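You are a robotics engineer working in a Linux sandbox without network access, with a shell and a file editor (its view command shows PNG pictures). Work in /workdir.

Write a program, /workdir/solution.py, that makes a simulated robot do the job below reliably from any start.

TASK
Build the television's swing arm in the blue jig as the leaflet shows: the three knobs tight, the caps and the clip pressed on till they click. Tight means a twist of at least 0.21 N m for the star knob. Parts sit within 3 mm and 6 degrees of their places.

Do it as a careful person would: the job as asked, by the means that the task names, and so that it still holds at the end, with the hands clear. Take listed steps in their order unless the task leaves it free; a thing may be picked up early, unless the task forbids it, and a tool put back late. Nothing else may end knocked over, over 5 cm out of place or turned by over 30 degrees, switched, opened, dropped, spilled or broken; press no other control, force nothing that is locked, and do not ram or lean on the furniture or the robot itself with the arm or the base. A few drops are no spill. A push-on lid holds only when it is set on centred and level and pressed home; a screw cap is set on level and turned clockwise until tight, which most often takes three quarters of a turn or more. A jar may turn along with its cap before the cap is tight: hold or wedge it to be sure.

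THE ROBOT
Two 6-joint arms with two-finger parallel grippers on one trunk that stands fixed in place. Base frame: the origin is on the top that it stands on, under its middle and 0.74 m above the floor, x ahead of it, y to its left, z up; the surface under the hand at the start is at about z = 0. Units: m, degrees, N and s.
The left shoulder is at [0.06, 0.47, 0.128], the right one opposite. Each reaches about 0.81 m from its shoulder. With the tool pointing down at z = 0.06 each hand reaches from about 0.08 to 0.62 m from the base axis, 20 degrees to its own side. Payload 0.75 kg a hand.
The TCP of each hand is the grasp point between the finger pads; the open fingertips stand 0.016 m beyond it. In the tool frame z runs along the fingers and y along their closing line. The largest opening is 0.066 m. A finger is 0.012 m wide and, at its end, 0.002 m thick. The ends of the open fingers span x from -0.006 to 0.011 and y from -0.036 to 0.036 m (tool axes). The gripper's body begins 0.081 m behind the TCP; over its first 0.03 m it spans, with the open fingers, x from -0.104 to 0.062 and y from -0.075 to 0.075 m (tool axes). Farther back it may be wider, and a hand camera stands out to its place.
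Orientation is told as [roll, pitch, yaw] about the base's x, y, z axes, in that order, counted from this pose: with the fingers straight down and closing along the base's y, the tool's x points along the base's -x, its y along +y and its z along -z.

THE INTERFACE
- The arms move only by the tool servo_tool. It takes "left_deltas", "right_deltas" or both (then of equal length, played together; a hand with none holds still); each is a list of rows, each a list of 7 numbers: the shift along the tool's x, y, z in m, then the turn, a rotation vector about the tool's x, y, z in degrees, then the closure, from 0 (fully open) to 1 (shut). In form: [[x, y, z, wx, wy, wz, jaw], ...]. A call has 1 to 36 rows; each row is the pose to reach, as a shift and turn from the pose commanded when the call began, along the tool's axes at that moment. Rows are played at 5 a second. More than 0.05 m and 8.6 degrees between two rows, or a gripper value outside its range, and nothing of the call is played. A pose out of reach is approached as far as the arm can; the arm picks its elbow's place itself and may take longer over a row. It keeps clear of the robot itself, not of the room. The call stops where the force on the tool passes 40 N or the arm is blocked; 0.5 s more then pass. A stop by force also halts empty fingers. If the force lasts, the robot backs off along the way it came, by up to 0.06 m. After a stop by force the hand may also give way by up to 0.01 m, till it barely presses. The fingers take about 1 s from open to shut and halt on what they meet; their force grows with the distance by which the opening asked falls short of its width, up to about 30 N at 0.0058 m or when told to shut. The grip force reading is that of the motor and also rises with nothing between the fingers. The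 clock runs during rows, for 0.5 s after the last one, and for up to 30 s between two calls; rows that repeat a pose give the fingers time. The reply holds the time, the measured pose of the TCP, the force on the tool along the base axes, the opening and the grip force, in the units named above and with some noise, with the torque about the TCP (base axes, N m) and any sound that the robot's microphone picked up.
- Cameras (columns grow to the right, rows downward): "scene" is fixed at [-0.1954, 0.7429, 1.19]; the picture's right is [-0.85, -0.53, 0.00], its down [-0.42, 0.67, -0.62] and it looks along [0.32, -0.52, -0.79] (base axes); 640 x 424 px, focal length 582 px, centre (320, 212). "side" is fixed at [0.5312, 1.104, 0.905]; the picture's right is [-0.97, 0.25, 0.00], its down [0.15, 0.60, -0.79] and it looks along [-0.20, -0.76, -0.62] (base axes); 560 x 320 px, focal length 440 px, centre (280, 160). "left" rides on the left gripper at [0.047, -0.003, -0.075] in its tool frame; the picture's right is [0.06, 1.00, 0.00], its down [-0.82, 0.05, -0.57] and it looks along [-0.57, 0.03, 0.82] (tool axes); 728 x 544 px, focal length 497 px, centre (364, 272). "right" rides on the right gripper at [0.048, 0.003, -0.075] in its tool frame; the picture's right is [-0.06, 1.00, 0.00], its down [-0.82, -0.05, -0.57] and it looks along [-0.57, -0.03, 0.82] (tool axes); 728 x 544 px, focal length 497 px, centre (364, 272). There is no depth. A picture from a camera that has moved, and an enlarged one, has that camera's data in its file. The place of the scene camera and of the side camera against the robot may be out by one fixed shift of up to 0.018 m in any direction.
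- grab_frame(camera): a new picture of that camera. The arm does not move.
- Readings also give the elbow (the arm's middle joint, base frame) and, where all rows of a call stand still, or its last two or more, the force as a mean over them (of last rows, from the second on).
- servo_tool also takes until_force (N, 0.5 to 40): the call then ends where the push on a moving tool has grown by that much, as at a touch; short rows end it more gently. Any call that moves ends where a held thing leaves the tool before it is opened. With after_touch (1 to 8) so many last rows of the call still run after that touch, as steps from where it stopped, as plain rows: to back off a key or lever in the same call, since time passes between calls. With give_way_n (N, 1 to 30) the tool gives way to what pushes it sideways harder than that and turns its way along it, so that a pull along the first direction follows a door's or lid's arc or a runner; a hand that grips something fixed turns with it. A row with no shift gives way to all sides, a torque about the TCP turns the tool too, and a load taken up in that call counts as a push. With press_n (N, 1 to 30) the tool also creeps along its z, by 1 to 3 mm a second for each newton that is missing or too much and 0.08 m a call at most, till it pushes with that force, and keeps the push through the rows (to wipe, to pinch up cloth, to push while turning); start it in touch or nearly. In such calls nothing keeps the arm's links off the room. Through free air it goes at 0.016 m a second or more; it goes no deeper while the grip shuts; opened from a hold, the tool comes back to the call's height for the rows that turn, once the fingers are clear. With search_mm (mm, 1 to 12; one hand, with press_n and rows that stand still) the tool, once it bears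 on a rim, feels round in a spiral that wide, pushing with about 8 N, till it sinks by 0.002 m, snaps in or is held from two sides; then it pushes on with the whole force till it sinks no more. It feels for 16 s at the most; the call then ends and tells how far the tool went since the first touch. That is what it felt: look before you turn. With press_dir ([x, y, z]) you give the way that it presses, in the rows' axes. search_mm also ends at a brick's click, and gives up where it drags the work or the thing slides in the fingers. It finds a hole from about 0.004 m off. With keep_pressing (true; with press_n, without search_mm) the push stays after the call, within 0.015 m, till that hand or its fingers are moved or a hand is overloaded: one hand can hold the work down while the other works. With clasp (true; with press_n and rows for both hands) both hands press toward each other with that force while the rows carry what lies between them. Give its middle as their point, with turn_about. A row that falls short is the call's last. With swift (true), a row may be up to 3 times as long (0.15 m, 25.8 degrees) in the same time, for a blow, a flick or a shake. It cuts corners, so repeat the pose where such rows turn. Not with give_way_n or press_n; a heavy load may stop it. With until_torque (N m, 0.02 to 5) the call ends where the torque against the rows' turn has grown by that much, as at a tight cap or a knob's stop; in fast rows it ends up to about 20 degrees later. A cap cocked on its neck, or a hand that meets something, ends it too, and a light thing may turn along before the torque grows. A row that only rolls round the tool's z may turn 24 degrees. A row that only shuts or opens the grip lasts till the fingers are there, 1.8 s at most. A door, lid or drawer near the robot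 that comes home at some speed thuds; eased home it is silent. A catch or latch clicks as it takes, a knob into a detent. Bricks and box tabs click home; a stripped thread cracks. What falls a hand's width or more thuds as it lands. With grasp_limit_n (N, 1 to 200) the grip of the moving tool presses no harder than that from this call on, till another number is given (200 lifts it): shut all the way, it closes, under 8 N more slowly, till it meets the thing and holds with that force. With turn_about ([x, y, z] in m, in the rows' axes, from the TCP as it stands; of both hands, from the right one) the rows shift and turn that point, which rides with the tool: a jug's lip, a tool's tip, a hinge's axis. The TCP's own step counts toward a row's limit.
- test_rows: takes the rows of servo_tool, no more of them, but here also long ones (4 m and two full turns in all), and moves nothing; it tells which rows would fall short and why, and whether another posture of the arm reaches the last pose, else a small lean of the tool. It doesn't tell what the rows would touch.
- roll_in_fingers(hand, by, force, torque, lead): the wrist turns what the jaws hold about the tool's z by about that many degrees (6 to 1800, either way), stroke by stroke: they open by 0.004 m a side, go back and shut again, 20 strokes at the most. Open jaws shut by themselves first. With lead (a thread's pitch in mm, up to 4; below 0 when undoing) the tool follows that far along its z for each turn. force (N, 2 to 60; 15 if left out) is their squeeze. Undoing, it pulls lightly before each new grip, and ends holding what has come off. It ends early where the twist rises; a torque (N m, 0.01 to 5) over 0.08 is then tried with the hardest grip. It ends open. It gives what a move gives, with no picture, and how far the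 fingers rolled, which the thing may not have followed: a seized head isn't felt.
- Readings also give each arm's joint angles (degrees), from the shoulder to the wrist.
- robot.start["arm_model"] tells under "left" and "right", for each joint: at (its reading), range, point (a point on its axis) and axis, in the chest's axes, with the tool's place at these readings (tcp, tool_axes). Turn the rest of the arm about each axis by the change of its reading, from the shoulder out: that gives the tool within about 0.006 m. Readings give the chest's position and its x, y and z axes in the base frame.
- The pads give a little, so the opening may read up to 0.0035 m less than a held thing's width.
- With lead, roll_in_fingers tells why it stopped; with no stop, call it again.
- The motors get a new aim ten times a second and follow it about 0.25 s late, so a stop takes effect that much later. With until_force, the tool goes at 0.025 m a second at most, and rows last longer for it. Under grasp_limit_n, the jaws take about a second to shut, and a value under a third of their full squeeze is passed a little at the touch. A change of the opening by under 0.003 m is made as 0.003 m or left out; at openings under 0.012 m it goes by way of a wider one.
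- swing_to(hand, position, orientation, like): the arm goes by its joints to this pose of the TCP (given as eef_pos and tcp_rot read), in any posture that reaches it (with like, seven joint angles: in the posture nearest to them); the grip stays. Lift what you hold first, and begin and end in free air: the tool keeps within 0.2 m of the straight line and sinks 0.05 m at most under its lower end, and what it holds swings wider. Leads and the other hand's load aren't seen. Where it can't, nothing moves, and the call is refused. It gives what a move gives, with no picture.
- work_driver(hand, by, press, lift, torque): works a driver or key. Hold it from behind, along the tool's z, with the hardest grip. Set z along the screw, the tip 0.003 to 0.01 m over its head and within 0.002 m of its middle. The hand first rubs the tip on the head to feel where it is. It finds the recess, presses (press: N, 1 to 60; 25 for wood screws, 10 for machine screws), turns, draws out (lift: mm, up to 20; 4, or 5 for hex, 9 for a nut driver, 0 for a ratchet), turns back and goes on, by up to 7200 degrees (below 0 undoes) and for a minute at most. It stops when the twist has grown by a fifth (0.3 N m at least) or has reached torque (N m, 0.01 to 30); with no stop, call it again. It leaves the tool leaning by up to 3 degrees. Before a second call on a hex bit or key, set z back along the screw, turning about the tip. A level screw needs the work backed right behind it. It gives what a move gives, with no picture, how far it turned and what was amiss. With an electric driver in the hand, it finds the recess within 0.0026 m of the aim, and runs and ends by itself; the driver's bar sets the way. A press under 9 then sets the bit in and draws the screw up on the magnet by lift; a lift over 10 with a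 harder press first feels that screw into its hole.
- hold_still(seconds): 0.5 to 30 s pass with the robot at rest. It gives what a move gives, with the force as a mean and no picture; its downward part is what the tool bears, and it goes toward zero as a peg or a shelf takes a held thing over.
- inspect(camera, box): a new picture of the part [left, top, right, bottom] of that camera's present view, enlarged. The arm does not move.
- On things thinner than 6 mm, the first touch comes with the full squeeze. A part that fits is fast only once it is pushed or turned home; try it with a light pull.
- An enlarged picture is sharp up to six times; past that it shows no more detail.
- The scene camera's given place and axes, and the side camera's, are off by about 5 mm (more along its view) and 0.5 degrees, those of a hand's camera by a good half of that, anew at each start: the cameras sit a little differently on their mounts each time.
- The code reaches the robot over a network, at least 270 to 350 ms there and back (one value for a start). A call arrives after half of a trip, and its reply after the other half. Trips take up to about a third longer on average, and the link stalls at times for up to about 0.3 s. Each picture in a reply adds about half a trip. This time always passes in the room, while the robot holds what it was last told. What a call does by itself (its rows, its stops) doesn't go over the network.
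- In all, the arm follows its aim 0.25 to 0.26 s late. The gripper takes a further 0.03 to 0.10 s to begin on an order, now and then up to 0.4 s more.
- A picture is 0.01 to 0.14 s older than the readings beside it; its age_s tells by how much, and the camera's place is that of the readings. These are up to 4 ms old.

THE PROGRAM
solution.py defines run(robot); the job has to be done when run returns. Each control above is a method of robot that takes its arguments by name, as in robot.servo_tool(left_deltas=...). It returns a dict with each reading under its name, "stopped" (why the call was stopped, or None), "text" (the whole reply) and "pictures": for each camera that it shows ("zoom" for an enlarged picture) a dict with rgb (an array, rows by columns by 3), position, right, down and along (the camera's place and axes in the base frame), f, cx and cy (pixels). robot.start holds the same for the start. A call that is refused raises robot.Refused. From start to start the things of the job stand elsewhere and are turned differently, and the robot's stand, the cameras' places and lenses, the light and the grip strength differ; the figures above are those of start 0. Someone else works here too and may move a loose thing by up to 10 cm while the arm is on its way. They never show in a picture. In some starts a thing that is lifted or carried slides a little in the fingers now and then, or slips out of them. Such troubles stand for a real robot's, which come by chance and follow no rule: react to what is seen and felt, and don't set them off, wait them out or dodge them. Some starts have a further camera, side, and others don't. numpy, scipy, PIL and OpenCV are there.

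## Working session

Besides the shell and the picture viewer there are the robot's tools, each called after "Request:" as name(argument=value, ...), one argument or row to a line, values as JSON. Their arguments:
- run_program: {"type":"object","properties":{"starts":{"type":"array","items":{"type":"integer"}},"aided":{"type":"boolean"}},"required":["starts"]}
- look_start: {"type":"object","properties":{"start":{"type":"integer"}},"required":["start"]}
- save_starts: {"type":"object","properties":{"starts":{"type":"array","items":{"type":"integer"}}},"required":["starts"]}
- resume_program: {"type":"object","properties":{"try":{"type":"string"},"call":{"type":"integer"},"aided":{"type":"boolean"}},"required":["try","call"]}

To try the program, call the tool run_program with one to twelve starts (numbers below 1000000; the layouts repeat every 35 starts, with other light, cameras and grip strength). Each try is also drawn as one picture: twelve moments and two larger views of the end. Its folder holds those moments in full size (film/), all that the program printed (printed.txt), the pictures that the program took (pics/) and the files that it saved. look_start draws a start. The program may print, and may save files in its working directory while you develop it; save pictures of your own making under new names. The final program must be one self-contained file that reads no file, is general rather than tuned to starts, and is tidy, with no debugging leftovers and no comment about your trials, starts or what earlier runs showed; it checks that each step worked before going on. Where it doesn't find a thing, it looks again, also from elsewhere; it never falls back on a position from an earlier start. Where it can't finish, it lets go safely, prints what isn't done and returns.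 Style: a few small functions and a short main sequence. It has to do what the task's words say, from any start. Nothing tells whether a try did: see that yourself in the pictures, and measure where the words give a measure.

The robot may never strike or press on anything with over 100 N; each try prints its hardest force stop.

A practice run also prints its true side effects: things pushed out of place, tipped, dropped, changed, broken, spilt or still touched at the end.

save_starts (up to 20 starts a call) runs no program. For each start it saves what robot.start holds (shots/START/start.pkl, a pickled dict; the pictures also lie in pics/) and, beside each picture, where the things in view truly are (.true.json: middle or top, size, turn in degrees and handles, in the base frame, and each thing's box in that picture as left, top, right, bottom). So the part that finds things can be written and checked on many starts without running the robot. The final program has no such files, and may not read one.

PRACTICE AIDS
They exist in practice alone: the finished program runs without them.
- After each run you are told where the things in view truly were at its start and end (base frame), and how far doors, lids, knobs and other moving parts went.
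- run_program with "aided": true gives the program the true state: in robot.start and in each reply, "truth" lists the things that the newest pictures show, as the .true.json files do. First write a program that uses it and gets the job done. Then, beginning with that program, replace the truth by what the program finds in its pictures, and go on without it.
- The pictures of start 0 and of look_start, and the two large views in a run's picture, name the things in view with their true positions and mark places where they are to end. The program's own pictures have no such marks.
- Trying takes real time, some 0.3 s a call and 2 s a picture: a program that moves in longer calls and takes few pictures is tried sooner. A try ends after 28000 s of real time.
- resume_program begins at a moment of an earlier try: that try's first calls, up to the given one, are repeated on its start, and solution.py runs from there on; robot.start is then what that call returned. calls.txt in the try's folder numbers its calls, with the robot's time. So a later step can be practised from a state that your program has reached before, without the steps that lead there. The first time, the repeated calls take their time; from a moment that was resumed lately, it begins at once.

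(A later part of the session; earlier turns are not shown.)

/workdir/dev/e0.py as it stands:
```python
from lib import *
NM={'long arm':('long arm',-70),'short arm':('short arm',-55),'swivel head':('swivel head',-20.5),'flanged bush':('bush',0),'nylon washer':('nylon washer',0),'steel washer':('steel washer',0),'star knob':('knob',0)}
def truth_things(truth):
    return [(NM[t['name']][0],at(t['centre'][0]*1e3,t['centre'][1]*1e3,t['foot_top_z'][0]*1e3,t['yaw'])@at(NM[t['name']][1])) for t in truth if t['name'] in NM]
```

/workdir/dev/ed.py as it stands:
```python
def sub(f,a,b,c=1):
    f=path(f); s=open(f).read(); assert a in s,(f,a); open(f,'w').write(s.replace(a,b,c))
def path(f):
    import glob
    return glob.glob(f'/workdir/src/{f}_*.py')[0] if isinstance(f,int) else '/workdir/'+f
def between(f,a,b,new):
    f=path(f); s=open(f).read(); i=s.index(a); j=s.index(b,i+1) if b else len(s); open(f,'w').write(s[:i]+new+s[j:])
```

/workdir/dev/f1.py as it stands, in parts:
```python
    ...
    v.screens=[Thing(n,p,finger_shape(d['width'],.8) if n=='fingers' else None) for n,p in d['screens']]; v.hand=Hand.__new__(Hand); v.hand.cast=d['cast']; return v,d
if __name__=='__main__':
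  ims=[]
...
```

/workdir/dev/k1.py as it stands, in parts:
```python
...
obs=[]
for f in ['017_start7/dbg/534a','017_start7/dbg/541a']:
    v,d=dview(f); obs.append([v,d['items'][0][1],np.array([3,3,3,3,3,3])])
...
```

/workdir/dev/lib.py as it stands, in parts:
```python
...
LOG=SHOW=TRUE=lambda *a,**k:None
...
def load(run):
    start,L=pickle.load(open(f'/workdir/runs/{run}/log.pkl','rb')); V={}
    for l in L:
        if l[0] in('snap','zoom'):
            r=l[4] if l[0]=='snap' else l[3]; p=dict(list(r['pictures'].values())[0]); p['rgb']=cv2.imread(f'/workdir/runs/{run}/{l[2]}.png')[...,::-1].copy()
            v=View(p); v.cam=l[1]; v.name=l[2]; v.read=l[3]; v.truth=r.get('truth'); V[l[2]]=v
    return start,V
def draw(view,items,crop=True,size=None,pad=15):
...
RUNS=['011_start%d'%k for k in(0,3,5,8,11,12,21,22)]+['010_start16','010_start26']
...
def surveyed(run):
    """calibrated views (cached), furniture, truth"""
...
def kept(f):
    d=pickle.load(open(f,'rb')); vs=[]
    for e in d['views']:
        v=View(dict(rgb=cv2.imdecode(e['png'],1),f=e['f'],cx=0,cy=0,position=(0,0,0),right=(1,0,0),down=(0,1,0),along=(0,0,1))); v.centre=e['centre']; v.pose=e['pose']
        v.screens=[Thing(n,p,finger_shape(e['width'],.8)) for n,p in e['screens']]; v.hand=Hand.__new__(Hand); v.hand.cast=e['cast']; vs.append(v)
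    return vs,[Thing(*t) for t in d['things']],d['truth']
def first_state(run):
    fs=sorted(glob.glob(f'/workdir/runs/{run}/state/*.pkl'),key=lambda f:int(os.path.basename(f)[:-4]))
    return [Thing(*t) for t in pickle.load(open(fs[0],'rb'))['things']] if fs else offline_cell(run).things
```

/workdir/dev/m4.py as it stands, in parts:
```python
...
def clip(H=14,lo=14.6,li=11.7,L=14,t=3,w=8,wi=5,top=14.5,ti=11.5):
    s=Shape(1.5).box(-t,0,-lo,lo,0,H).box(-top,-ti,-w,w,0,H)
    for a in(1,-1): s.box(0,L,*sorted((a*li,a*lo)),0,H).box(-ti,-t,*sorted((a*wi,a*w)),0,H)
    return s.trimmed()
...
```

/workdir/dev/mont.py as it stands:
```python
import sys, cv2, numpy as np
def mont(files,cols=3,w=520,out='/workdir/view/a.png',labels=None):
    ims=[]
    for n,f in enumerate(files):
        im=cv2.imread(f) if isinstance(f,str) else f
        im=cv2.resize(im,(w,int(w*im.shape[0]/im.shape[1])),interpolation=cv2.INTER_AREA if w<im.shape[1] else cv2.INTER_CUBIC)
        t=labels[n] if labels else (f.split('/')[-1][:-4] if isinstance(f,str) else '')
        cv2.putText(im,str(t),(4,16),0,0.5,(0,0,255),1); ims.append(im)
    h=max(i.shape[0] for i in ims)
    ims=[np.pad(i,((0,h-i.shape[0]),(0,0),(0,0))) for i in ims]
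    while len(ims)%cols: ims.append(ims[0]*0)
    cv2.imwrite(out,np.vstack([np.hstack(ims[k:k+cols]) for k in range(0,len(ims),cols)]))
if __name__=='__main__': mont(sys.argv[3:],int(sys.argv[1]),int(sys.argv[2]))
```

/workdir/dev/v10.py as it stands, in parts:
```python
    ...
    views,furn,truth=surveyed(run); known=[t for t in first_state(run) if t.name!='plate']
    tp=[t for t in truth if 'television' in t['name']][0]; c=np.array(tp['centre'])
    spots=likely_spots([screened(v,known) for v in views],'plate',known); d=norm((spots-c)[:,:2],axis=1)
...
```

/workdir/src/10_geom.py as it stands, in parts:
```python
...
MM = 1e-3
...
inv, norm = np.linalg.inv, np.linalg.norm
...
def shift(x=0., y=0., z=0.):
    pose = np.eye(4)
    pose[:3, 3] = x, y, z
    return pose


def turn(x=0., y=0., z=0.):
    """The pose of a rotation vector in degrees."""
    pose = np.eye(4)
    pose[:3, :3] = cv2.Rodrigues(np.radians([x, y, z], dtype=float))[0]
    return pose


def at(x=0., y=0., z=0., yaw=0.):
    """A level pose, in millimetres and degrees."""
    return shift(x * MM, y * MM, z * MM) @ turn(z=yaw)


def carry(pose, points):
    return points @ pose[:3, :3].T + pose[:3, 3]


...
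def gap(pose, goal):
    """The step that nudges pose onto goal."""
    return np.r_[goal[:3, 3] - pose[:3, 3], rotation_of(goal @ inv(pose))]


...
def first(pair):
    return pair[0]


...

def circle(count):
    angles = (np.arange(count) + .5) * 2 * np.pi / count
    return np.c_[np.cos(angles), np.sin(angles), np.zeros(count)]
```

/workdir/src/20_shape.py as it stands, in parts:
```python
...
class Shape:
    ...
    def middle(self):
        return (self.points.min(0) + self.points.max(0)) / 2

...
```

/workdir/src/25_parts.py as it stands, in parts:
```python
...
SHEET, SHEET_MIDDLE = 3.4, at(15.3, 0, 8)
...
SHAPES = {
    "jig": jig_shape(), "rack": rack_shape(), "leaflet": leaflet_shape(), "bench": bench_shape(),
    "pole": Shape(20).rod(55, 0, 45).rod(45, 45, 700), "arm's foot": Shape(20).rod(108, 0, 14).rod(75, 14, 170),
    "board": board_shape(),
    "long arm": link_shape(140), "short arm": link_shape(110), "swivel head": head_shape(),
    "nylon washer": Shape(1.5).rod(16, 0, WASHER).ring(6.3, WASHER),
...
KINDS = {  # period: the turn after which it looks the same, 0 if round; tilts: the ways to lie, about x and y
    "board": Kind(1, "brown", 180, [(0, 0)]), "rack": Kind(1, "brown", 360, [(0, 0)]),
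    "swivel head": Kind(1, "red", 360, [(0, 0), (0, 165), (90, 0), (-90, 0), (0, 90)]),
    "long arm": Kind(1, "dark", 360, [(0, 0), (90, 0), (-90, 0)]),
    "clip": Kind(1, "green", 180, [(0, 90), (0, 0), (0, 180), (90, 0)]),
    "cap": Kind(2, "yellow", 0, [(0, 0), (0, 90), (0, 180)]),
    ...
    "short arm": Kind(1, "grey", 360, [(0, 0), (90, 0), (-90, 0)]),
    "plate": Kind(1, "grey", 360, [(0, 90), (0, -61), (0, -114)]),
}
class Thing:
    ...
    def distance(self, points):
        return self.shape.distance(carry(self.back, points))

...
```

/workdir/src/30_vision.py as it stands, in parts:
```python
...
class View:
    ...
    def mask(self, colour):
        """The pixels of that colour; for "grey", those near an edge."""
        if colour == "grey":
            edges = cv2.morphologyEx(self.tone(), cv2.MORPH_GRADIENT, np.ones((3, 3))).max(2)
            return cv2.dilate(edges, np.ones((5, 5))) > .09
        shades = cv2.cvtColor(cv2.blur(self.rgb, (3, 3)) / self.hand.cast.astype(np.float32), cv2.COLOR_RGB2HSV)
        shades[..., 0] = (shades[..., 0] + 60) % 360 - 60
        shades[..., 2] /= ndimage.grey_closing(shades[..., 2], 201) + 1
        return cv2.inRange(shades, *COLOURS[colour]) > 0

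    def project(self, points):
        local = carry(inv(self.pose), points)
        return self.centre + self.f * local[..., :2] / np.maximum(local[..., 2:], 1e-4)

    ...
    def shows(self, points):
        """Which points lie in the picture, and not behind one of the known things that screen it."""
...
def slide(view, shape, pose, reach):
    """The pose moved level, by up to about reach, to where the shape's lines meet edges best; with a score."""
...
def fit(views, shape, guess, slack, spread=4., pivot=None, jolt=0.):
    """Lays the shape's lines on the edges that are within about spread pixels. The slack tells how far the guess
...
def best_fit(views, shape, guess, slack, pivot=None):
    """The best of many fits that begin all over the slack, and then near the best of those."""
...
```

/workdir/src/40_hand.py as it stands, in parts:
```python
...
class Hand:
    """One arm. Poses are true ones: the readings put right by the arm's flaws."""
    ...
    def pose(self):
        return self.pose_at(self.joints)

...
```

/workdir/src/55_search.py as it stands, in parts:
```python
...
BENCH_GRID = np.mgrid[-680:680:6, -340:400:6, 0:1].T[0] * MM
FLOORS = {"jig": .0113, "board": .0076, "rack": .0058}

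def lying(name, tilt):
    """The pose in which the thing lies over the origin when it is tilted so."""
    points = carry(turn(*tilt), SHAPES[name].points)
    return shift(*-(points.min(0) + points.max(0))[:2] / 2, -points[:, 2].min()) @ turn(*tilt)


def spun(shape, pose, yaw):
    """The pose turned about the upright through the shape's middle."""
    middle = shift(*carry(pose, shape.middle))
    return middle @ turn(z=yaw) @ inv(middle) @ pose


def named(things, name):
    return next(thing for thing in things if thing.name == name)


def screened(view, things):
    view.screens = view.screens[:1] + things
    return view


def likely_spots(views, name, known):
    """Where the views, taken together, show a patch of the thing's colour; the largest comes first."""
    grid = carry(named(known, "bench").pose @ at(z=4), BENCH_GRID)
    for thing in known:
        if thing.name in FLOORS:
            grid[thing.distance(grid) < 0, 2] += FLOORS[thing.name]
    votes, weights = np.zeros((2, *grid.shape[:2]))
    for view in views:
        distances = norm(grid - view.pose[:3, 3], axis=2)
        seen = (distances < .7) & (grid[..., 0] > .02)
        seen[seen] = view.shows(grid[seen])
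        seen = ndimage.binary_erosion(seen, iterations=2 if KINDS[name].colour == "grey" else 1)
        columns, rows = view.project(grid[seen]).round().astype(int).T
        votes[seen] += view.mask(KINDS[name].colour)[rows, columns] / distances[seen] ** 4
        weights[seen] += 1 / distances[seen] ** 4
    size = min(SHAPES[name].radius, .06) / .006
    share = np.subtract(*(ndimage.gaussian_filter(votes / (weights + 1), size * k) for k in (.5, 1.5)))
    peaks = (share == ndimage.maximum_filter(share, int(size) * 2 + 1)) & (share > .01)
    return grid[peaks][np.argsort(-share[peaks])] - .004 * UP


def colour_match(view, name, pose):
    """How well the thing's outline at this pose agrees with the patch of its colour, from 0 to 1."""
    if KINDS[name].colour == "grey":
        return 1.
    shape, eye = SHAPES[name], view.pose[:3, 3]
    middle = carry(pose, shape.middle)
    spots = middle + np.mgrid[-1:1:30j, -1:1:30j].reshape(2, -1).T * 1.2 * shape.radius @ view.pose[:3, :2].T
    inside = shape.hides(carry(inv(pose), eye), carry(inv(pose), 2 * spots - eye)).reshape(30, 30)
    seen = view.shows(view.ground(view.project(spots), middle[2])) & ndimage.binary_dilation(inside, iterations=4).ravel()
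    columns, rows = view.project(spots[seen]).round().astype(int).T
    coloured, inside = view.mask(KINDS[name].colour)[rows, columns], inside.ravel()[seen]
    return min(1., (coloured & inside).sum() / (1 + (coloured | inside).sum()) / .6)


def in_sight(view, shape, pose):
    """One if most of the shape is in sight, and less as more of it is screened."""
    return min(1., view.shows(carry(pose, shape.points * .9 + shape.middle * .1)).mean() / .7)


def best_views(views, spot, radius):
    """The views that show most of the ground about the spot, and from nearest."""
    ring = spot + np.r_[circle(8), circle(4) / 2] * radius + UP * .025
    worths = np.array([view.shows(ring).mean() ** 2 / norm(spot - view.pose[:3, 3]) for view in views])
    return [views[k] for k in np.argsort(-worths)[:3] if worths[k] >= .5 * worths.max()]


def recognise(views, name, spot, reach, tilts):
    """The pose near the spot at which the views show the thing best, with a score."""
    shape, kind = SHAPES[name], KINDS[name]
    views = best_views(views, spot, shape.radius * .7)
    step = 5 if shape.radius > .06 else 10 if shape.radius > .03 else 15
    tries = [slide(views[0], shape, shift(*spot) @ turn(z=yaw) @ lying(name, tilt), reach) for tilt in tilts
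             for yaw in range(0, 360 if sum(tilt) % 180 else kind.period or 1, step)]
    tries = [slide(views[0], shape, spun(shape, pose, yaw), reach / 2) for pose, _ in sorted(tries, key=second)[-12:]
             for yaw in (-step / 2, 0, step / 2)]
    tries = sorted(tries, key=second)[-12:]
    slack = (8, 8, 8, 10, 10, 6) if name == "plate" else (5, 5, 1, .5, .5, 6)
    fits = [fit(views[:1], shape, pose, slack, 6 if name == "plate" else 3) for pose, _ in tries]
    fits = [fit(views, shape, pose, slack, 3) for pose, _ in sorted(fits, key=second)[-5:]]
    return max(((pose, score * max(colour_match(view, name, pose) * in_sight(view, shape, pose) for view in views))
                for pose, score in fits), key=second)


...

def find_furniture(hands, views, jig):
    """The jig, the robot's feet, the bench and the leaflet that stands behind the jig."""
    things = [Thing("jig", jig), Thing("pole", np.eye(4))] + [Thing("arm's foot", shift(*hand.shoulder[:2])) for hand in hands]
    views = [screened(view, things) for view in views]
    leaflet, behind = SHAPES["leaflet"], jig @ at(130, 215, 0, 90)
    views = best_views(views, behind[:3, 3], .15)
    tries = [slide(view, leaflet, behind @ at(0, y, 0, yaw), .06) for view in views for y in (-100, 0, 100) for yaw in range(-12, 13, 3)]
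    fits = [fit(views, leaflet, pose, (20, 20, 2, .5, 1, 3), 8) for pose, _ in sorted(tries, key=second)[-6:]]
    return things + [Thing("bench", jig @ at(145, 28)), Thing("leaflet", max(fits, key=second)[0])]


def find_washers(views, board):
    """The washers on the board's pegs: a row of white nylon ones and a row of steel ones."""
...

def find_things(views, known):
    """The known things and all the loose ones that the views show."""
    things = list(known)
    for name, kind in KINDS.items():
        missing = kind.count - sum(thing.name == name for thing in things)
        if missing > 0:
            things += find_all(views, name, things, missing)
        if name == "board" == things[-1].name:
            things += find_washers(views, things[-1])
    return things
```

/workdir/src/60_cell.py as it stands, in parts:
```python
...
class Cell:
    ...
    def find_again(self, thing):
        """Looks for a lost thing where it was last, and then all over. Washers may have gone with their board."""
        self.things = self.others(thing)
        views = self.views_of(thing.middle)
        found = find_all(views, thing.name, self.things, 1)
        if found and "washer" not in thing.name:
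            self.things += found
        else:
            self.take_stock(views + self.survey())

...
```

View /workdir/view/a.png

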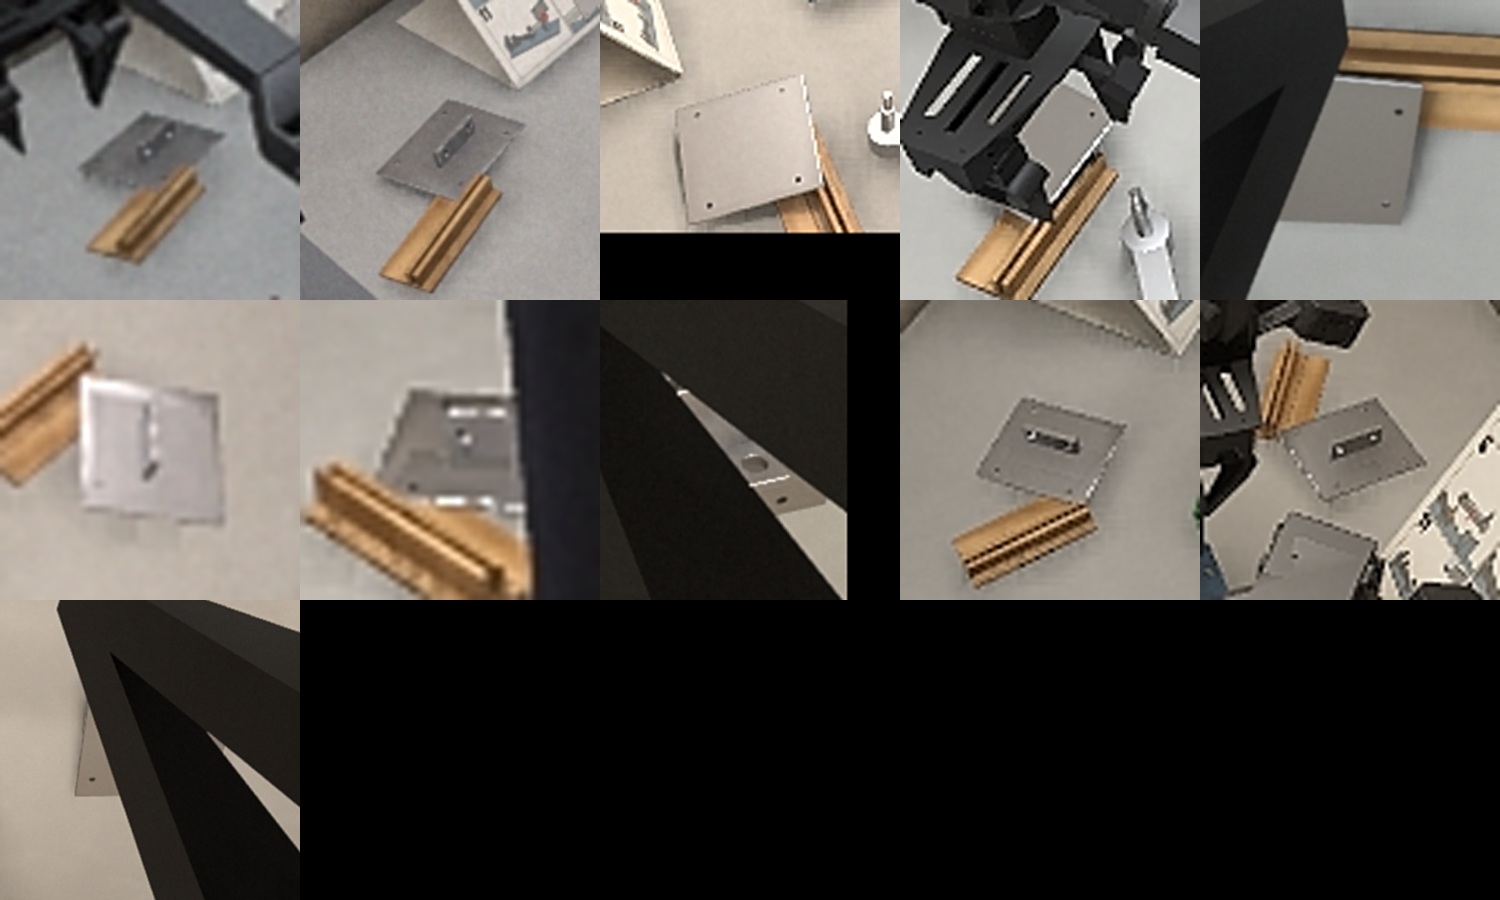

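```bash
cd /workdir/dev; cat > v11.py <<'E'
from lib import *
ALL=RUNS+['024_start%d'%k for k in(9,13,15,17,19,20,23,27)]+['017_start7']
def emap(views,known,name='plate'):
    grid = carry(named(known, "bench").pose @ at(z=4), BENCH_GRID)
    for thing in known:
        if thing.name in FLOORS:
            grid[thing.distance(grid) < 0, 2] += FLOORS[thing.name]
    votes, weights = np.zeros((2, *grid.shape[:2]))
    for view in views:
        distances = norm(grid - view.pose[:3, 3], axis=2)
        seen = (distances < .7) & (grid[..., 0] > .02)
        seen[seen] = view.shows(grid[seen])
        seen = ndimage.binary_erosion(seen, iterations=2)
        columns, rows = view.project(grid[seen]).round().astype(int).T
        votes[seen] += view.mask('grey')[rows, columns] / distances[seen] ** 4
        weights[seen] += 1 / distances[seen] ** 4
    return grid,votes,weights
if __name__=='__main__':
  ims=[]; out={}
  for run in ALL:
    views,furn,truth=surveyed(run); known=[t for t in first_state(run) if t.name!='plate']
    c=np.array([t for t in truth if 'television' in t['name']][0]['centre'])
    g,v,w=emap([screened(v,known) for v in views],known); out[run]=g,v,w,c,[(t.name,t.pose) for t in known]
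    if run in('024_start19','024_start27','024_start13','011_start5'):
        im=np.repeat((255*v/(w+1)).astype(np.uint8)[...,None],3,2); im[w<1]=(60,0,0); im[norm((g-c)[...,:2],axis=2)<.008]=(0,0,255); ims.append(im)
  pickle.dump(out,open('/tmp/emaps.pkl','wb')); mont(ims,2,700)
E
python3 v11.py
```

```text
(no output)
```

View /workdir/view/a.png

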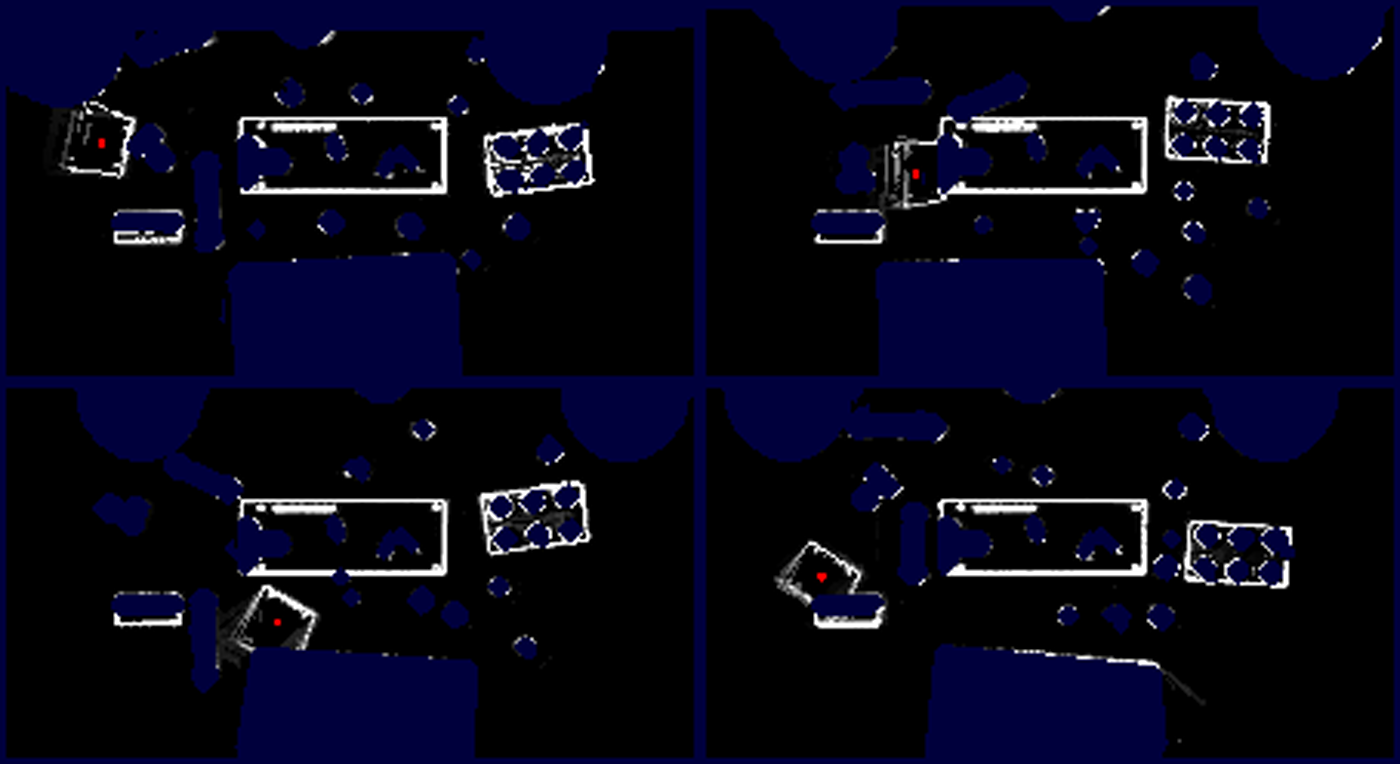

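```bash
cd /workdir/dev; python3 - <<'E'
from lib import *
out=pickle.load(open('/tmp/emaps.pkl','rb'))
for s1,s2,k2,fw in[(30,90,1,1),(38,113,1,1),(38,113,1,.4),(45,130,1,.4),(45,130,0,.4),(38,113,0,.4)]:
    res=[]
    for run,(g,v,w,c,known) in out.items():
        m=v/(w+1)*(ndimage.morphological_gradient(g[...,2],3)<1e-4)*np.where(g[...,2]>.006,fw,1)
        share=ndimage.gaussian_filter(m,s1/6)-k2*ndimage.gaussian_filter(m,s2/6)
        peaks=(share==ndimage.maximum_filter(share,21))&(share>.01); sp=g[peaks][np.argsort(-share[peaks])]; d=norm((sp-c)[:,:2],axis=1)
        res.append('%d:%d'%(d.argmin(),d.min()*1e3))
    print(s1,s2,k2,fw,*res)
E
```

```text
30 90 1 1 0:1 0:16 2:54 2:55 0:44 0:20 0:28 2:41 0:50 1:66 0:31 1:48 2:45 2:56 1:45 0:28 1:29 1:55 0:13
38 113 1 1 0:5 0:11 2:49 1:46 0:42 0:15 0:22 2:35 0:46 0:60 0:9 2:40 1:39 2:49 0:37 0:16 0:1 1:45 0:8
38 113 1 0.4 0:5 0:16 0:47 1:46 0:42 0:13 0:22 0:35 0:46 0:60 0:9 0:40 0:40 0:49 0:37 0:16 0:1 0:45 0:5
45 130 1 0.4 0:5 0:8 0:34 1:34 0:35 0:7 0:16 0:23 0:43 0:41 0:8 0:27 0:27 0:36 0:35 0:16 0:1 0:29 0:5
45 130 0 0.4 0:8 0:8 0:34 0:53 0:35 0:7 0:16 0:23 0:43 0:41 0:8 0:29 0:27 0:36 0:35 0:16 0:1 0:29 0:5
38 113 0 0.4 0:5 0:8 0:41 1:46 0:42 0:13 0:22 0:35 0:46 1:53 0:9 0:37 0:33 0:46 0:37 0:16 0:1 0:45 0:5
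```

```bash
cd /workdir/dev; python3 - <<'E'
from ed import *
sub(55,'''    size = min(SHAPES[name].radius, .06) / .006
    share = np.subtract(*(ndimage.gaussian_filter(votes / (weights + 1), size * k) for k in (.5, 1.5)))
    peaks = (share == ndimage.maximum_filter(share, int(size) * 2 + 1)) & (share > .01)
''','''    if KINDS[name].colour == "grey":
        votes *= np.where(grid[..., 2] > .006, .4, 1) * (ndimage.morphological_gradient(grid[..., 2], 3) < MM)
    size = min(SHAPES[name].radius, .075) / .006
    share = np.subtract(*(ndimage.gaussian_filter(votes / (weights + 1), size * k) for k in (.58, 1.7)))
    peaks = (share == ndimage.maximum_filter(share, int(size) * 2 + 1)) & (share > .01)
''')
sub(55,'''def best_views(''','''def at_rest(shape, pose, floor, known):
    """One if the shape rests on the floor, and less as it hovers or reaches into the bench or a known thing."""
    points = carry(pose, shape.edges[:, :3])
    depths = [-thing.distance(points).min() for thing in known if thing.name in ("jig", *KINDS)]
    lowest = carry(pose, shape.points)[:, 2].min()
    return np.clip(1.6 - max(-lowest, lowest - floor, *depths) / .008, 0, 1)


def best_views(''')
sub(55,'''    fits = [fit(views, shape, pose, slack, 3) for pose, _ in sorted(fits, key=second)[-5:]]
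    return max(((pose, score * max(colour_match(view, name, pose) * in_sight(view, shape, pose) for view in views))
                for pose, score in fits), key=second)''','''    fits = [fit(views, shape, pose, slack, 3) for pose, _ in sorted(fits, key=second)[-5:]]
    return max(((pose, score * at_rest(shape, pose, spot[2], views[0].screens)
                 * max(colour_match(view, name, pose) * in_sight(view, shape, pose) for view in views))
                for pose, score in fits), key=second)''')
sub(25,'[(0, 90), (0, -61), (0, -114)]','[(0, 90), (0, -61), (0, -90), (0, -114)]')
E
cat > v12.py <<'E'
import lib
from lib import *
import e0
ALL=RUNS+['024_start%d'%k for k in(9,13,15,17,19,20,23,27,11,26)]+['017_start7']
a=sys.argv[1:]
runs=ALL[int(a[0])::2] if a[0] in'01' else a
for run in runs:
    sc={}; lib.LOG=lambda n,f: sc.setdefault(n,[round(float(x[1] if n!='washers' else x),2) for x in f])
    views,furn,truth=surveyed(run); t=time.time(); things=find_things(views,furn); bad=[]
    for n,T in e0.truth_things(truth):
        d=min([(norm(gap(T,t.pose)[:3])*1e3,t.pose[2,2]) for t in things if t.name==n]+[(999,0)])
        if d[0]>9 or d[1]<.99: bad.append((n,T[:2,3],np.round(d,2)))
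    tp=[t for t in truth if 'television' in t['name']][0]
    print(run,round(time.time()-t),'s',bad or '','MISSING',[n for n,k in KINDS.items() if sum(t.name==n for t in things)<k.count],'low',{n:s for n,s in sc.items() if n in KINDS and n!='plate' and (min(s[:KINDS[n].count]+[1])<.55 or len(s)>KINDS[n].count)},
      'plate',sc['plate'],tp['tilt'],[(((t.pose@SHEET_MIDDLE@at(-11.3))[:3,3]*1e3-np.array(tp['centre'])*1e3).round().tolist(),round(np.degrees(np.arccos(t.pose[2,2]))),round(float(t.pose[2,0]),1)) for t in things if t.name=='plate'],flush=True)
E
export OMP_NUM_THREADS=1; python3 v12.py 0 > /tmp/a0 2>&1 & OMP_NUM_THREADS=1 python3 v12.py 1 > /tmp/a1 2>&1; wait; cat /tmp/a0 /tmp/a1
```

```text
011_start0 13 s  MISSING [] low {} plate [0.69] 90 [([-2.0, 1.0, -2.0], 90, -1.0)]
011_start5 15 s  MISSING [] low {'bush': [0.82, 0.8, 0.8, 0.41]} plate [0.65, 0.38] 114 [([-1.0, -2.0, -2.0], 115, 0.9)]
011_start11 18 s  MISSING [] low {'bush': [0.73, 0.54, 0.38, 0.35]} plate [0.62] 91 [([-1.0, 1.0, -5.0], 92, 1.0)]
011_start21 13 s  MISSING [] low {'bush': [0.82, 0.74, 0.66, 0.36]} plate [0.65] 90 [([-0.0, -1.0, 1.0], 89, -1.0)]
010_start16 22 s [('bush', array([ 0.634, -0.376]), array([150.48,   1.  ]))] MISSING ['bush'] low {} plate [0.37, 0.36] 106 [([-2.0, 60.0, -5.0], 89, -1.0)]
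024_start9 15 s  MISSING [] low {} plate [0.71] 114 [([-1.0, -0.0, -3.0], 115, 0.9)]
024_start15 17 s  MISSING [] low {'bush': [0.72, 0.68, 0.52, 0.47, 0.37]} plate [0.63] 114 [([2.0, 4.0, -1.0], 115, 0.9)]
024_start19 14 s  MISSING [] low {} plate [0.67] 61 [([2.0, 1.0, -2.0], 116, 0.9)]
024_start23 18 s  MISSING ['plate'] low {} plate [] 61 []
024_start11 19 s  MISSING [] low {'swivel head': [0.46], 'bush': [0.77, 0.56, 0.53, 0.42]} plate [0.71, 0.36] 91 [([-3.0, 0.0, -6.0], 92, 1.0)]
017_start7 12 s  MISSING [] low {} plate [0.56] 90 [([1.0, 0.0, -4.0], 90, -1.0)]
011_start3 13 s  MISSING [] low {} plate [0.68] 90 [([1.0, 2.0, -2.0], 90, -1.0)]
011_start8 16 s  MISSING [] low {} plate [0.81] 61 [([1.0, 2.0, -4.0], 117, 0.9)]
011_start12 18 s  MISSING [] low {} plate [0.4] 90 [([238.0, 56.0, 3.0], 90, -1.0)]
011_start22 15 s  MISSING [] low {} plate [0.67, 0.36] 114 [([0.0, 0.0, -3.0], 115, 0.9)]
010_start26 15 s  MISSING ['rack'] low {} plate [0.43, 0.38] 86 [([2.0, 2.0, 3.0], 88, 1.0)]
024_start13 15 s  MISSING [] low {} plate [0.66] 114 [([-4.0, -4.0, -4.0], 113, 0.9)]
024_start17 14 s  MISSING [] low {} plate [0.77, 0.38] 114 [([-1.0, 2.0, -3.0], 112, 0.9)]
024_start20 13 s  MISSING [] low {} plate [0.71] 95 [([3.0, 4.0, -2.0], 95, -1.0)]
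024_start27 18 s [('bush', array([ 0.232, -0.281]), array([259.19,   1.  ]))] MISSING [] low {'bush': [0.85, 0.74, 0.4]} plate [0.76] 61 [([2.0, 1.0, -2.0], 60, 0.9)]
024_start26 16 s  MISSING ['rack'] low {} plate [0.76] 86 [([2.0, 3.0, 0.0], 87, 1.0)]
```

```bash
cd /workdir/dev; grep -h "bush\|swivel" ../runs/024_start{27,11,15}/log.txt | sed 's/array//g' | cut -c1-250; cat > v13.py <<'E'
import lib
from lib import *
import e0
ims=[]
for arg in sys.argv[1:]:
    run,name,*k=arg.split(':'); views,furn,truth=surveyed(run)
    known=[t for t in first_state(run) if t.name not in KINDS or 'washer' in t.name or list(KINDS).index(t.name)<list(KINDS).index(name)]
    spots=likely_spots([screened(v,known) for v in views],name,known)
    cs=[np.array(t['centre']) for t in truth if name in t['name']]
    for c in ([np.array([*eval(k[0]),0.01])] if k and ',' in k[0] else [cs[int(k[0])]] if k else cs):
        d=norm((spots-c)[:,:2],axis=1); S=SHAPES[name]; sp=spots[d.argmin()]
        pose,s=recognise(views,name,sp,.01+S.radius*.7,KINDS[name].tilts); vs=best_views(views,sp,S.radius*.7)
        print(arg,'rank',d.argmin(),round(d.min()*1e3),'score',round(s,2),'rest',round(at_rest(S,pose,sp[2],known),2),'col',np.round([colour_match(v,name,pose) for v in vs],2),'sight',np.round([in_sight(v,S,pose) for v in vs],2),(carry(pose,S.middle)-c).round(3))
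        ims+=[draw(v,[(S,pose)],True,250,25) for v in (vs*3)[:3]]
mont(ims,6,250)
E
python3 v13.py 024_start23:plate 011_start12:plate 010_start16:plate 010_start26:plate 024_start27:bush:1 010_start16:bush 011_start11:bush 024_start11:swivel\ head
```

```text
[54 94s] swivel head [(([0.236, 0.308, 0.018]), 0.79)]
[54 94s] bush [(([ 0.205, -0.023,  0.01 ]), 0.85), (([ 0.232, -0.281,  0.011]), 0.76), (([ 0.479, -0.073,  0.011]), 0.74)]
[54 99s] swivel head [(([0.256, 0.4  , 0.019]), 0.46)]
[54 99s] bush [(([ 0.437, -0.083,  0.008]), 0.77), (([ 0.506, -0.293,  0.009]), 0.56), (([ 0.584, -0.362,  0.008]), 0.53)]
[54 95s] swivel head [(([0.26 , 0.456, 0.02 ]), 0.64)]
[54 95s] bush [(([ 0.422, -0.38 ,  0.009]), 0.73), (([ 0.344, -0.368,  0.01 ]), 0.67), (([ 0.595, -0.302,  0.01 ]), 0.51), (([0.446, 0.316, 0.017]), 0.36)]
024_start23:plate rank 0 2 score 0.26 rest 0.47 col [1. 1. 1.] sight [1. 1. 1.] [-0.001 -0.005 -0.006]
011_start12:plate rank 0 7 score 0.17 rest 0.4 col [1. 1. 1.] sight [1. 1. 1.] [-0.001 -0.002 -0.009]
010_start16:plate rank 0 43 score 0.35 rest 1.0 col [1. 1. 1.] sight [1. 1. 1.] [ 0.004  0.022 -0.008]
010_start26:plate rank 0 46 score 0.43 rest 1.0 col [1. 1. 1.] sight [0.54 1.   1.  ] [0.002 0.002 0.003]
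024_start27:bush:1 rank 8 3 score 0.76 rest 1.0 col [0.85 1.   1.  ] sight [1. 1. 1.] [-0.    -0.    -0.001]
010_start16:bush rank 0 149 score 0.56 rest 1.0 col [1. 1. 1.] sight [1. 1. 1.] [-0.134  0.068 -0.001]
010_start16:bush rank 0 4 score 0.56 rest 1.0 col [1. 1. 1.] sight [1. 1. 1.] [ 0.002 -0.002 -0.001]
010_start16:bush rank 1 2 score 0.66 rest 1.0 col [1. 1. 1.] sight [1. 1. 1.] [ 0.001 -0.002 -0.001]
011_start11:bush rank 2 0 score 0.73 rest 1.0 col [1. 1. 1.] sight [1. 1. 1.] [-0.001 -0.001 -0.004]
011_start11:bush rank 0 4 score 0.38 rest 1.0 col [1. 1. 1.] sight [1. 1. 1.] [-0.002 -0.002 -0.001]
011_start11:bush rank 1 5 score 0.54 rest 1.0 col [1.   1.   0.93] sight [1. 1. 1.] [-0.004 -0.001 -0.003]
024_start11:swivel head rank 0 18 score 0.46 rest 1.0 col [1. 1. 1.] sight [1. 1. 1.] [-0.002 -0.001 -0.001]
```

View /workdir/view/a.png

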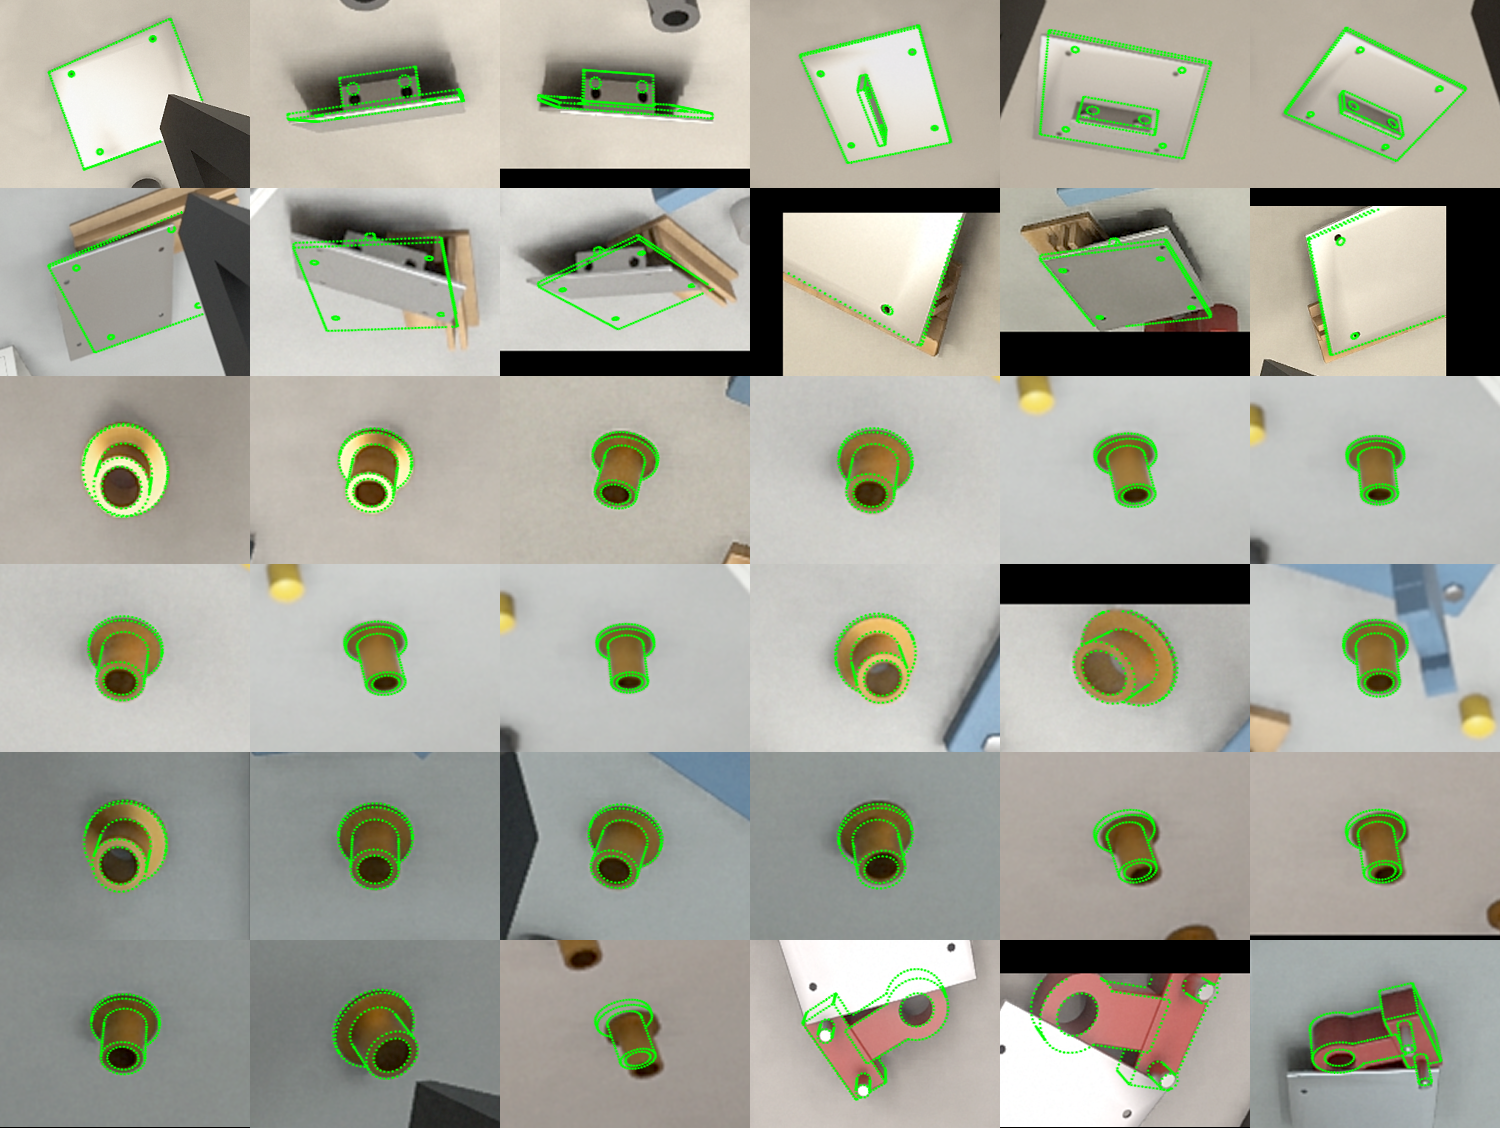

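```bash
cd /workdir/dev; python3 - <<'E'
from ed import *
between(55,'def recognise','def find_furniture','''def credit(views, name, pose, floor):
    """How well the views bear out the thing at this pose, each of them being a little off in its own way."""
    shape = SHAPES[name]
    fits = [fit([view], shape, slide(view, shape, pose, .007)[0], (2, 2, 1, .5, .5, 1), 2) for view in views]
    sights = np.array([in_sight(view, shape, pose) for view in views])
    colours = [colour_match(view, name, seen) for view, (seen, _) in zip(views, fits)]
    lines = np.average([score for _, score in fits], weights=sights + 1e-6)
    return lines * max(sights * colours) * at_rest(shape, pose, floor, views[0].screens)


def recognise(views, name, spot, reach, tilts):
    """The pose near the spot at which the views show the thing best, with a score. The plate may be propped up."""
    shape, kind = SHAPES[name], KINDS[name]
    views = best_views(views, spot, shape.radius * .7)
    step = 5 if shape.radius > .06 else 10 if shape.radius > .03 else 15
    tries = [slide(views[0], shape, shift(*spot) @ turn(z=yaw) @ lying(name, tilt), reach) for tilt in tilts
             for yaw in range(0, 360 if sum(tilt) % 180 else kind.period or 1, step)]
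    tries = [slide(views[0], shape, spun(shape, pose, yaw), reach / 2) for pose in leading(tries, 12)
             for yaw in (-step / 2, 0, step / 2)]
    slack = (8, 8, 6, 10, 10, 6) if name == "plate" else (5, 5, 1, .5, .5, 6)
    fits = [fit(views[:1], shape, pose, slack, 3) for pose in leading(tries, 12)]
    if name == "plate":
        views = best_views(views, carry(leading(fits, 1)[0], shape.middle), shape.radius)
        fits = [best_fit(views[:1], shape, pose, slack) for pose in leading(fits, 12)[::4]]
    alike = [view for view in views if view.hand is views[0].hand]
    poses = [fit(alike, shape, pose, slack, 3)[0] for pose in leading(fits, 4)]
    return max(((pose, credit(views, name, pose, spot[2])) for pose in poses), key=second)


def find_all(views, name, known, count, least):
    """Up to so many things of this name that the views show beside the known ones, with at least that score."""
    views, kind, finds = [screened(view, known) for view in views], KINDS[name], []
    spots = [spot for colour in dict.fromkeys([kind.colour, "grey"])
             for spot in likely_spots(views, colour, SHAPES[name].radius, known)[:count + 3]]
    for tilts, spot in itertools.product((kind.tilts[:1], kind.tilts[1:]), spots):
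        if tilts and sum(score > .6 for _, score in finds) < count:
            pose, score = recognise(views, name, spot, .01 + SHAPES[name].radius * .7, tilts)
            finds = sorted(finds + [(Thing(name, pose), score)], key=second, reverse=True)
            finds = [(thing, score) for k, (thing, score) in enumerate(finds) if score > least
                     and all(norm(other.middle - thing.middle) > thing.shape.radius for other, _ in finds[:k])]
    LOG(name,[(t.middle.round(3).tolist(),round(float(s),2)) for t,s in finds])  #D
    return [thing for thing, _ in finds[:count]]


''')
sub(55,'''def likely_spots(views, name, known):
    """Where the views, taken together, show a patch of the thing's colour; the largest comes first."""''','''def likely_spots(views, colour, radius, known):
    """Where the views, taken together, show a patch of that colour and size; the clearest comes first."""''')
sub(55,'''iterations=2 if KINDS[name].colour == "grey" else 1''','''iterations=2 if colour == "grey" else 1''')
sub(55,'''votes[seen] += view.mask(KINDS[name].colour)''','''votes[seen] += view.mask(colour)''')
sub(55,'''    if KINDS[name].colour == "grey":
        votes *=''','''    if colour == "grey":
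        votes *=''')
sub(55,'size = min(SHAPES[name].radius, .075)','size = min(radius, .075)')
between(55,'def find_things',None,'''def find_things(views, known):
    """The known things and all the loose ones that the views show: first the clear ones, then the doubtful."""
    things = list(known)
    for least, (name, kind) in itertools.product((CLEAR, DOUBTFUL), KINDS.items()):
        missing = kind.count - sum(thing.name == name for thing in things)
        found = find_all(views, name, things, missing, least) if missing > 0 else []
        things += found + (find_washers(views, *found) if found and name == "board" else [])
    return things


''')
sub(55,'FLOORS = {','CLEAR, DOUBTFUL = .52, .35\nFLOORS = {')
sub(60,'find_all(views, thing.name, self.things, 1)','find_all(views, thing.name, self.things, 1, CLEAR - .07)')
sub(10,'''def circle(''','''def leading(scored, count):
    """The items with the best scores."""
    return [item for item, _ in sorted(scored, key=second, reverse=True)[:count]]


def circle(''')
sub('dev/v12.py',"sc.setdefault(n,[","sc.__setitem__(n,[")
sub('dev/lib.py',"v.hand=Hand.__new__(Hand); v.hand.cast=e['cast']; vs.append(v)","v.hand=next((u.hand for u in vs if (u.hand.cast==e['cast']).all()),Hand.__new__(Hand)); v.hand.cast=e['cast']; vs.append(v)")
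sub('dev/v13.py',"views],name,known)","views],KINDS[name].colour,SHAPES[name].radius,known)")
E
cat > v12.sh <<'E'
#!/bin/bash
cd /workdir/dev; export OMP_NUM_THREADS=1; python3 v12.py 0 > /tmp/a0 2>&1 & python3 v12.py 1 > /tmp/a1 2>&1; wait; cat /tmp/a0 /tmp/a1 | sed 's/MISSING \[\]//; s/low {}//'
E
chmod +x v12.sh; ./v12.sh
```

```text
011_start0 53 s    plate [0.42] 90 [([-0.0, 3.0, -7.0], 91, -1.0)]
011_start5 36 s    plate [0.67] 114 [([-2.0, -1.0, -5.0], 114, 0.9)]
011_start11 54 s    plate [0.44, 0.38] 91 [([60.0, -738.0, 0.0], 66, 0.9)]
011_start21 28 s    plate [0.72] 90 [([1.0, -1.0, 0.0], 89, -1.0)]
010_start16 65 s [('bush', array([ 0.634, -0.376]), array([149.64,   1.  ]))]  low {'bush': [0.42]} plate [0.45, 0.38] 106 [([7.0, 10.0, 19.0], 74, -0.9)]
024_start9 43 s    plate [0.73] 114 [([-1.0, -0.0, -3.0], 115, 0.9)]
024_start15 44 s    plate [0.68] 114 [([3.0, 5.0, -1.0], 115, 0.9)]
024_start19 34 s    plate [0.8] 61 [([3.0, 1.0, -5.0], 117, 0.9)]
024_start23 51 s    plate [0.47] 61 [([-1.0, -5.0, -7.0], 120, 0.9)]
024_start11 41 s    plate [0.75] 91 [([-3.0, -0.0, -6.0], 92, 1.0)]
017_start7 28 s    plate [0.66] 90 [([1.0, 0.0, -5.0], 90, -1.0)]
011_start3 26 s    plate [0.71] 90 [([0.0, 1.0, -1.0], 90, -1.0)]
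011_start8 32 s    plate [0.87] 61 [([1.0, 2.0, -4.0], 117, 0.9)]
011_start12 39 s    plate [0.61] 90 [([127.0, -589.0, 7.0], 95, 1.0)]
011_start22 34 s    plate [0.73] 114 [([0.0, -1.0, -1.0], 115, 0.9)]
010_start26 38 s    plate [0.79] 86 [([3.0, 6.0, -2.0], 86, 1.0)]
024_start13 34 s    plate [0.82] 114 [([-4.0, -4.0, -4.0], 113, 0.9)]
024_start17 34 s    plate [0.73] 114 [([-1.0, 2.0, -3.0], 112, 0.9)]
024_start20 29 s    plate [0.74] 95 [([3.0, 4.0, -3.0], 94, -1.0)]
024_start27 36 s    plate [0.85] 61 [([3.0, 1.0, -3.0], 61, 0.9)]
024_start26 45 s   low {'rack': [0.4, 0.39]} plate [0.83] 86 [([2.0, 3.0, 0.0], 87, 1.0)]
```

```bash
cd /workdir; for r in 011_start0 011_start12 024_start23 011_start11 024_start9; do f=$(ls runs/$r/pics/*left.json | tail -1); python3 -c "
import json;d=json.load(open('$f'));print({k:v for k,v in d.items() if k in('f','cx','cy','focal','focal_px','fx')} or d)"; done; cd dev;  python3 v13.py 011_start0:plate 011_start12:plate 010_start16:plate 011_start11:plate 024_start23:plate
```

```text
{'f': 497.0, 'cx': 364.0, 'cy': 272.0}
{'f': 497.0, 'cx': 364.0, 'cy': 272.0}
{'f': 497.0, 'cx': 364.0, 'cy': 272.0}
{'f': 497.0, 'cx': 364.0, 'cy': 272.0}
{'f': 497.0, 'cx': 364.0, 'cy': 272.0}
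011_start0:plate rank 0 5 score 0.42 rest 0.58 col [1. 1. 1.] sight [1. 1. 1.] [-0.     0.003 -0.007]
011_start12:plate rank 0 7 score 0.23 rest 0.34 col [1. 1. 1.] sight [1. 1. 1.] [-0.001 -0.002 -0.009]
010_start16:plate rank 0 43 score 0.2 rest 0.59 col [1. 1. 1.] sight [1. 1. 1.] [-0.008  0.013  0.013]
011_start11:plate rank 0 35 score 0.4 rest 0.56 col [1. 1.] sight [1. 1.] [-0.002  0.004 -0.008]
024_start23:plate rank 0 2 score 0.47 rest 0.62 col [1. 1. 1.] sight [1. 1. 1.] [-0.001 -0.005 -0.007]
```

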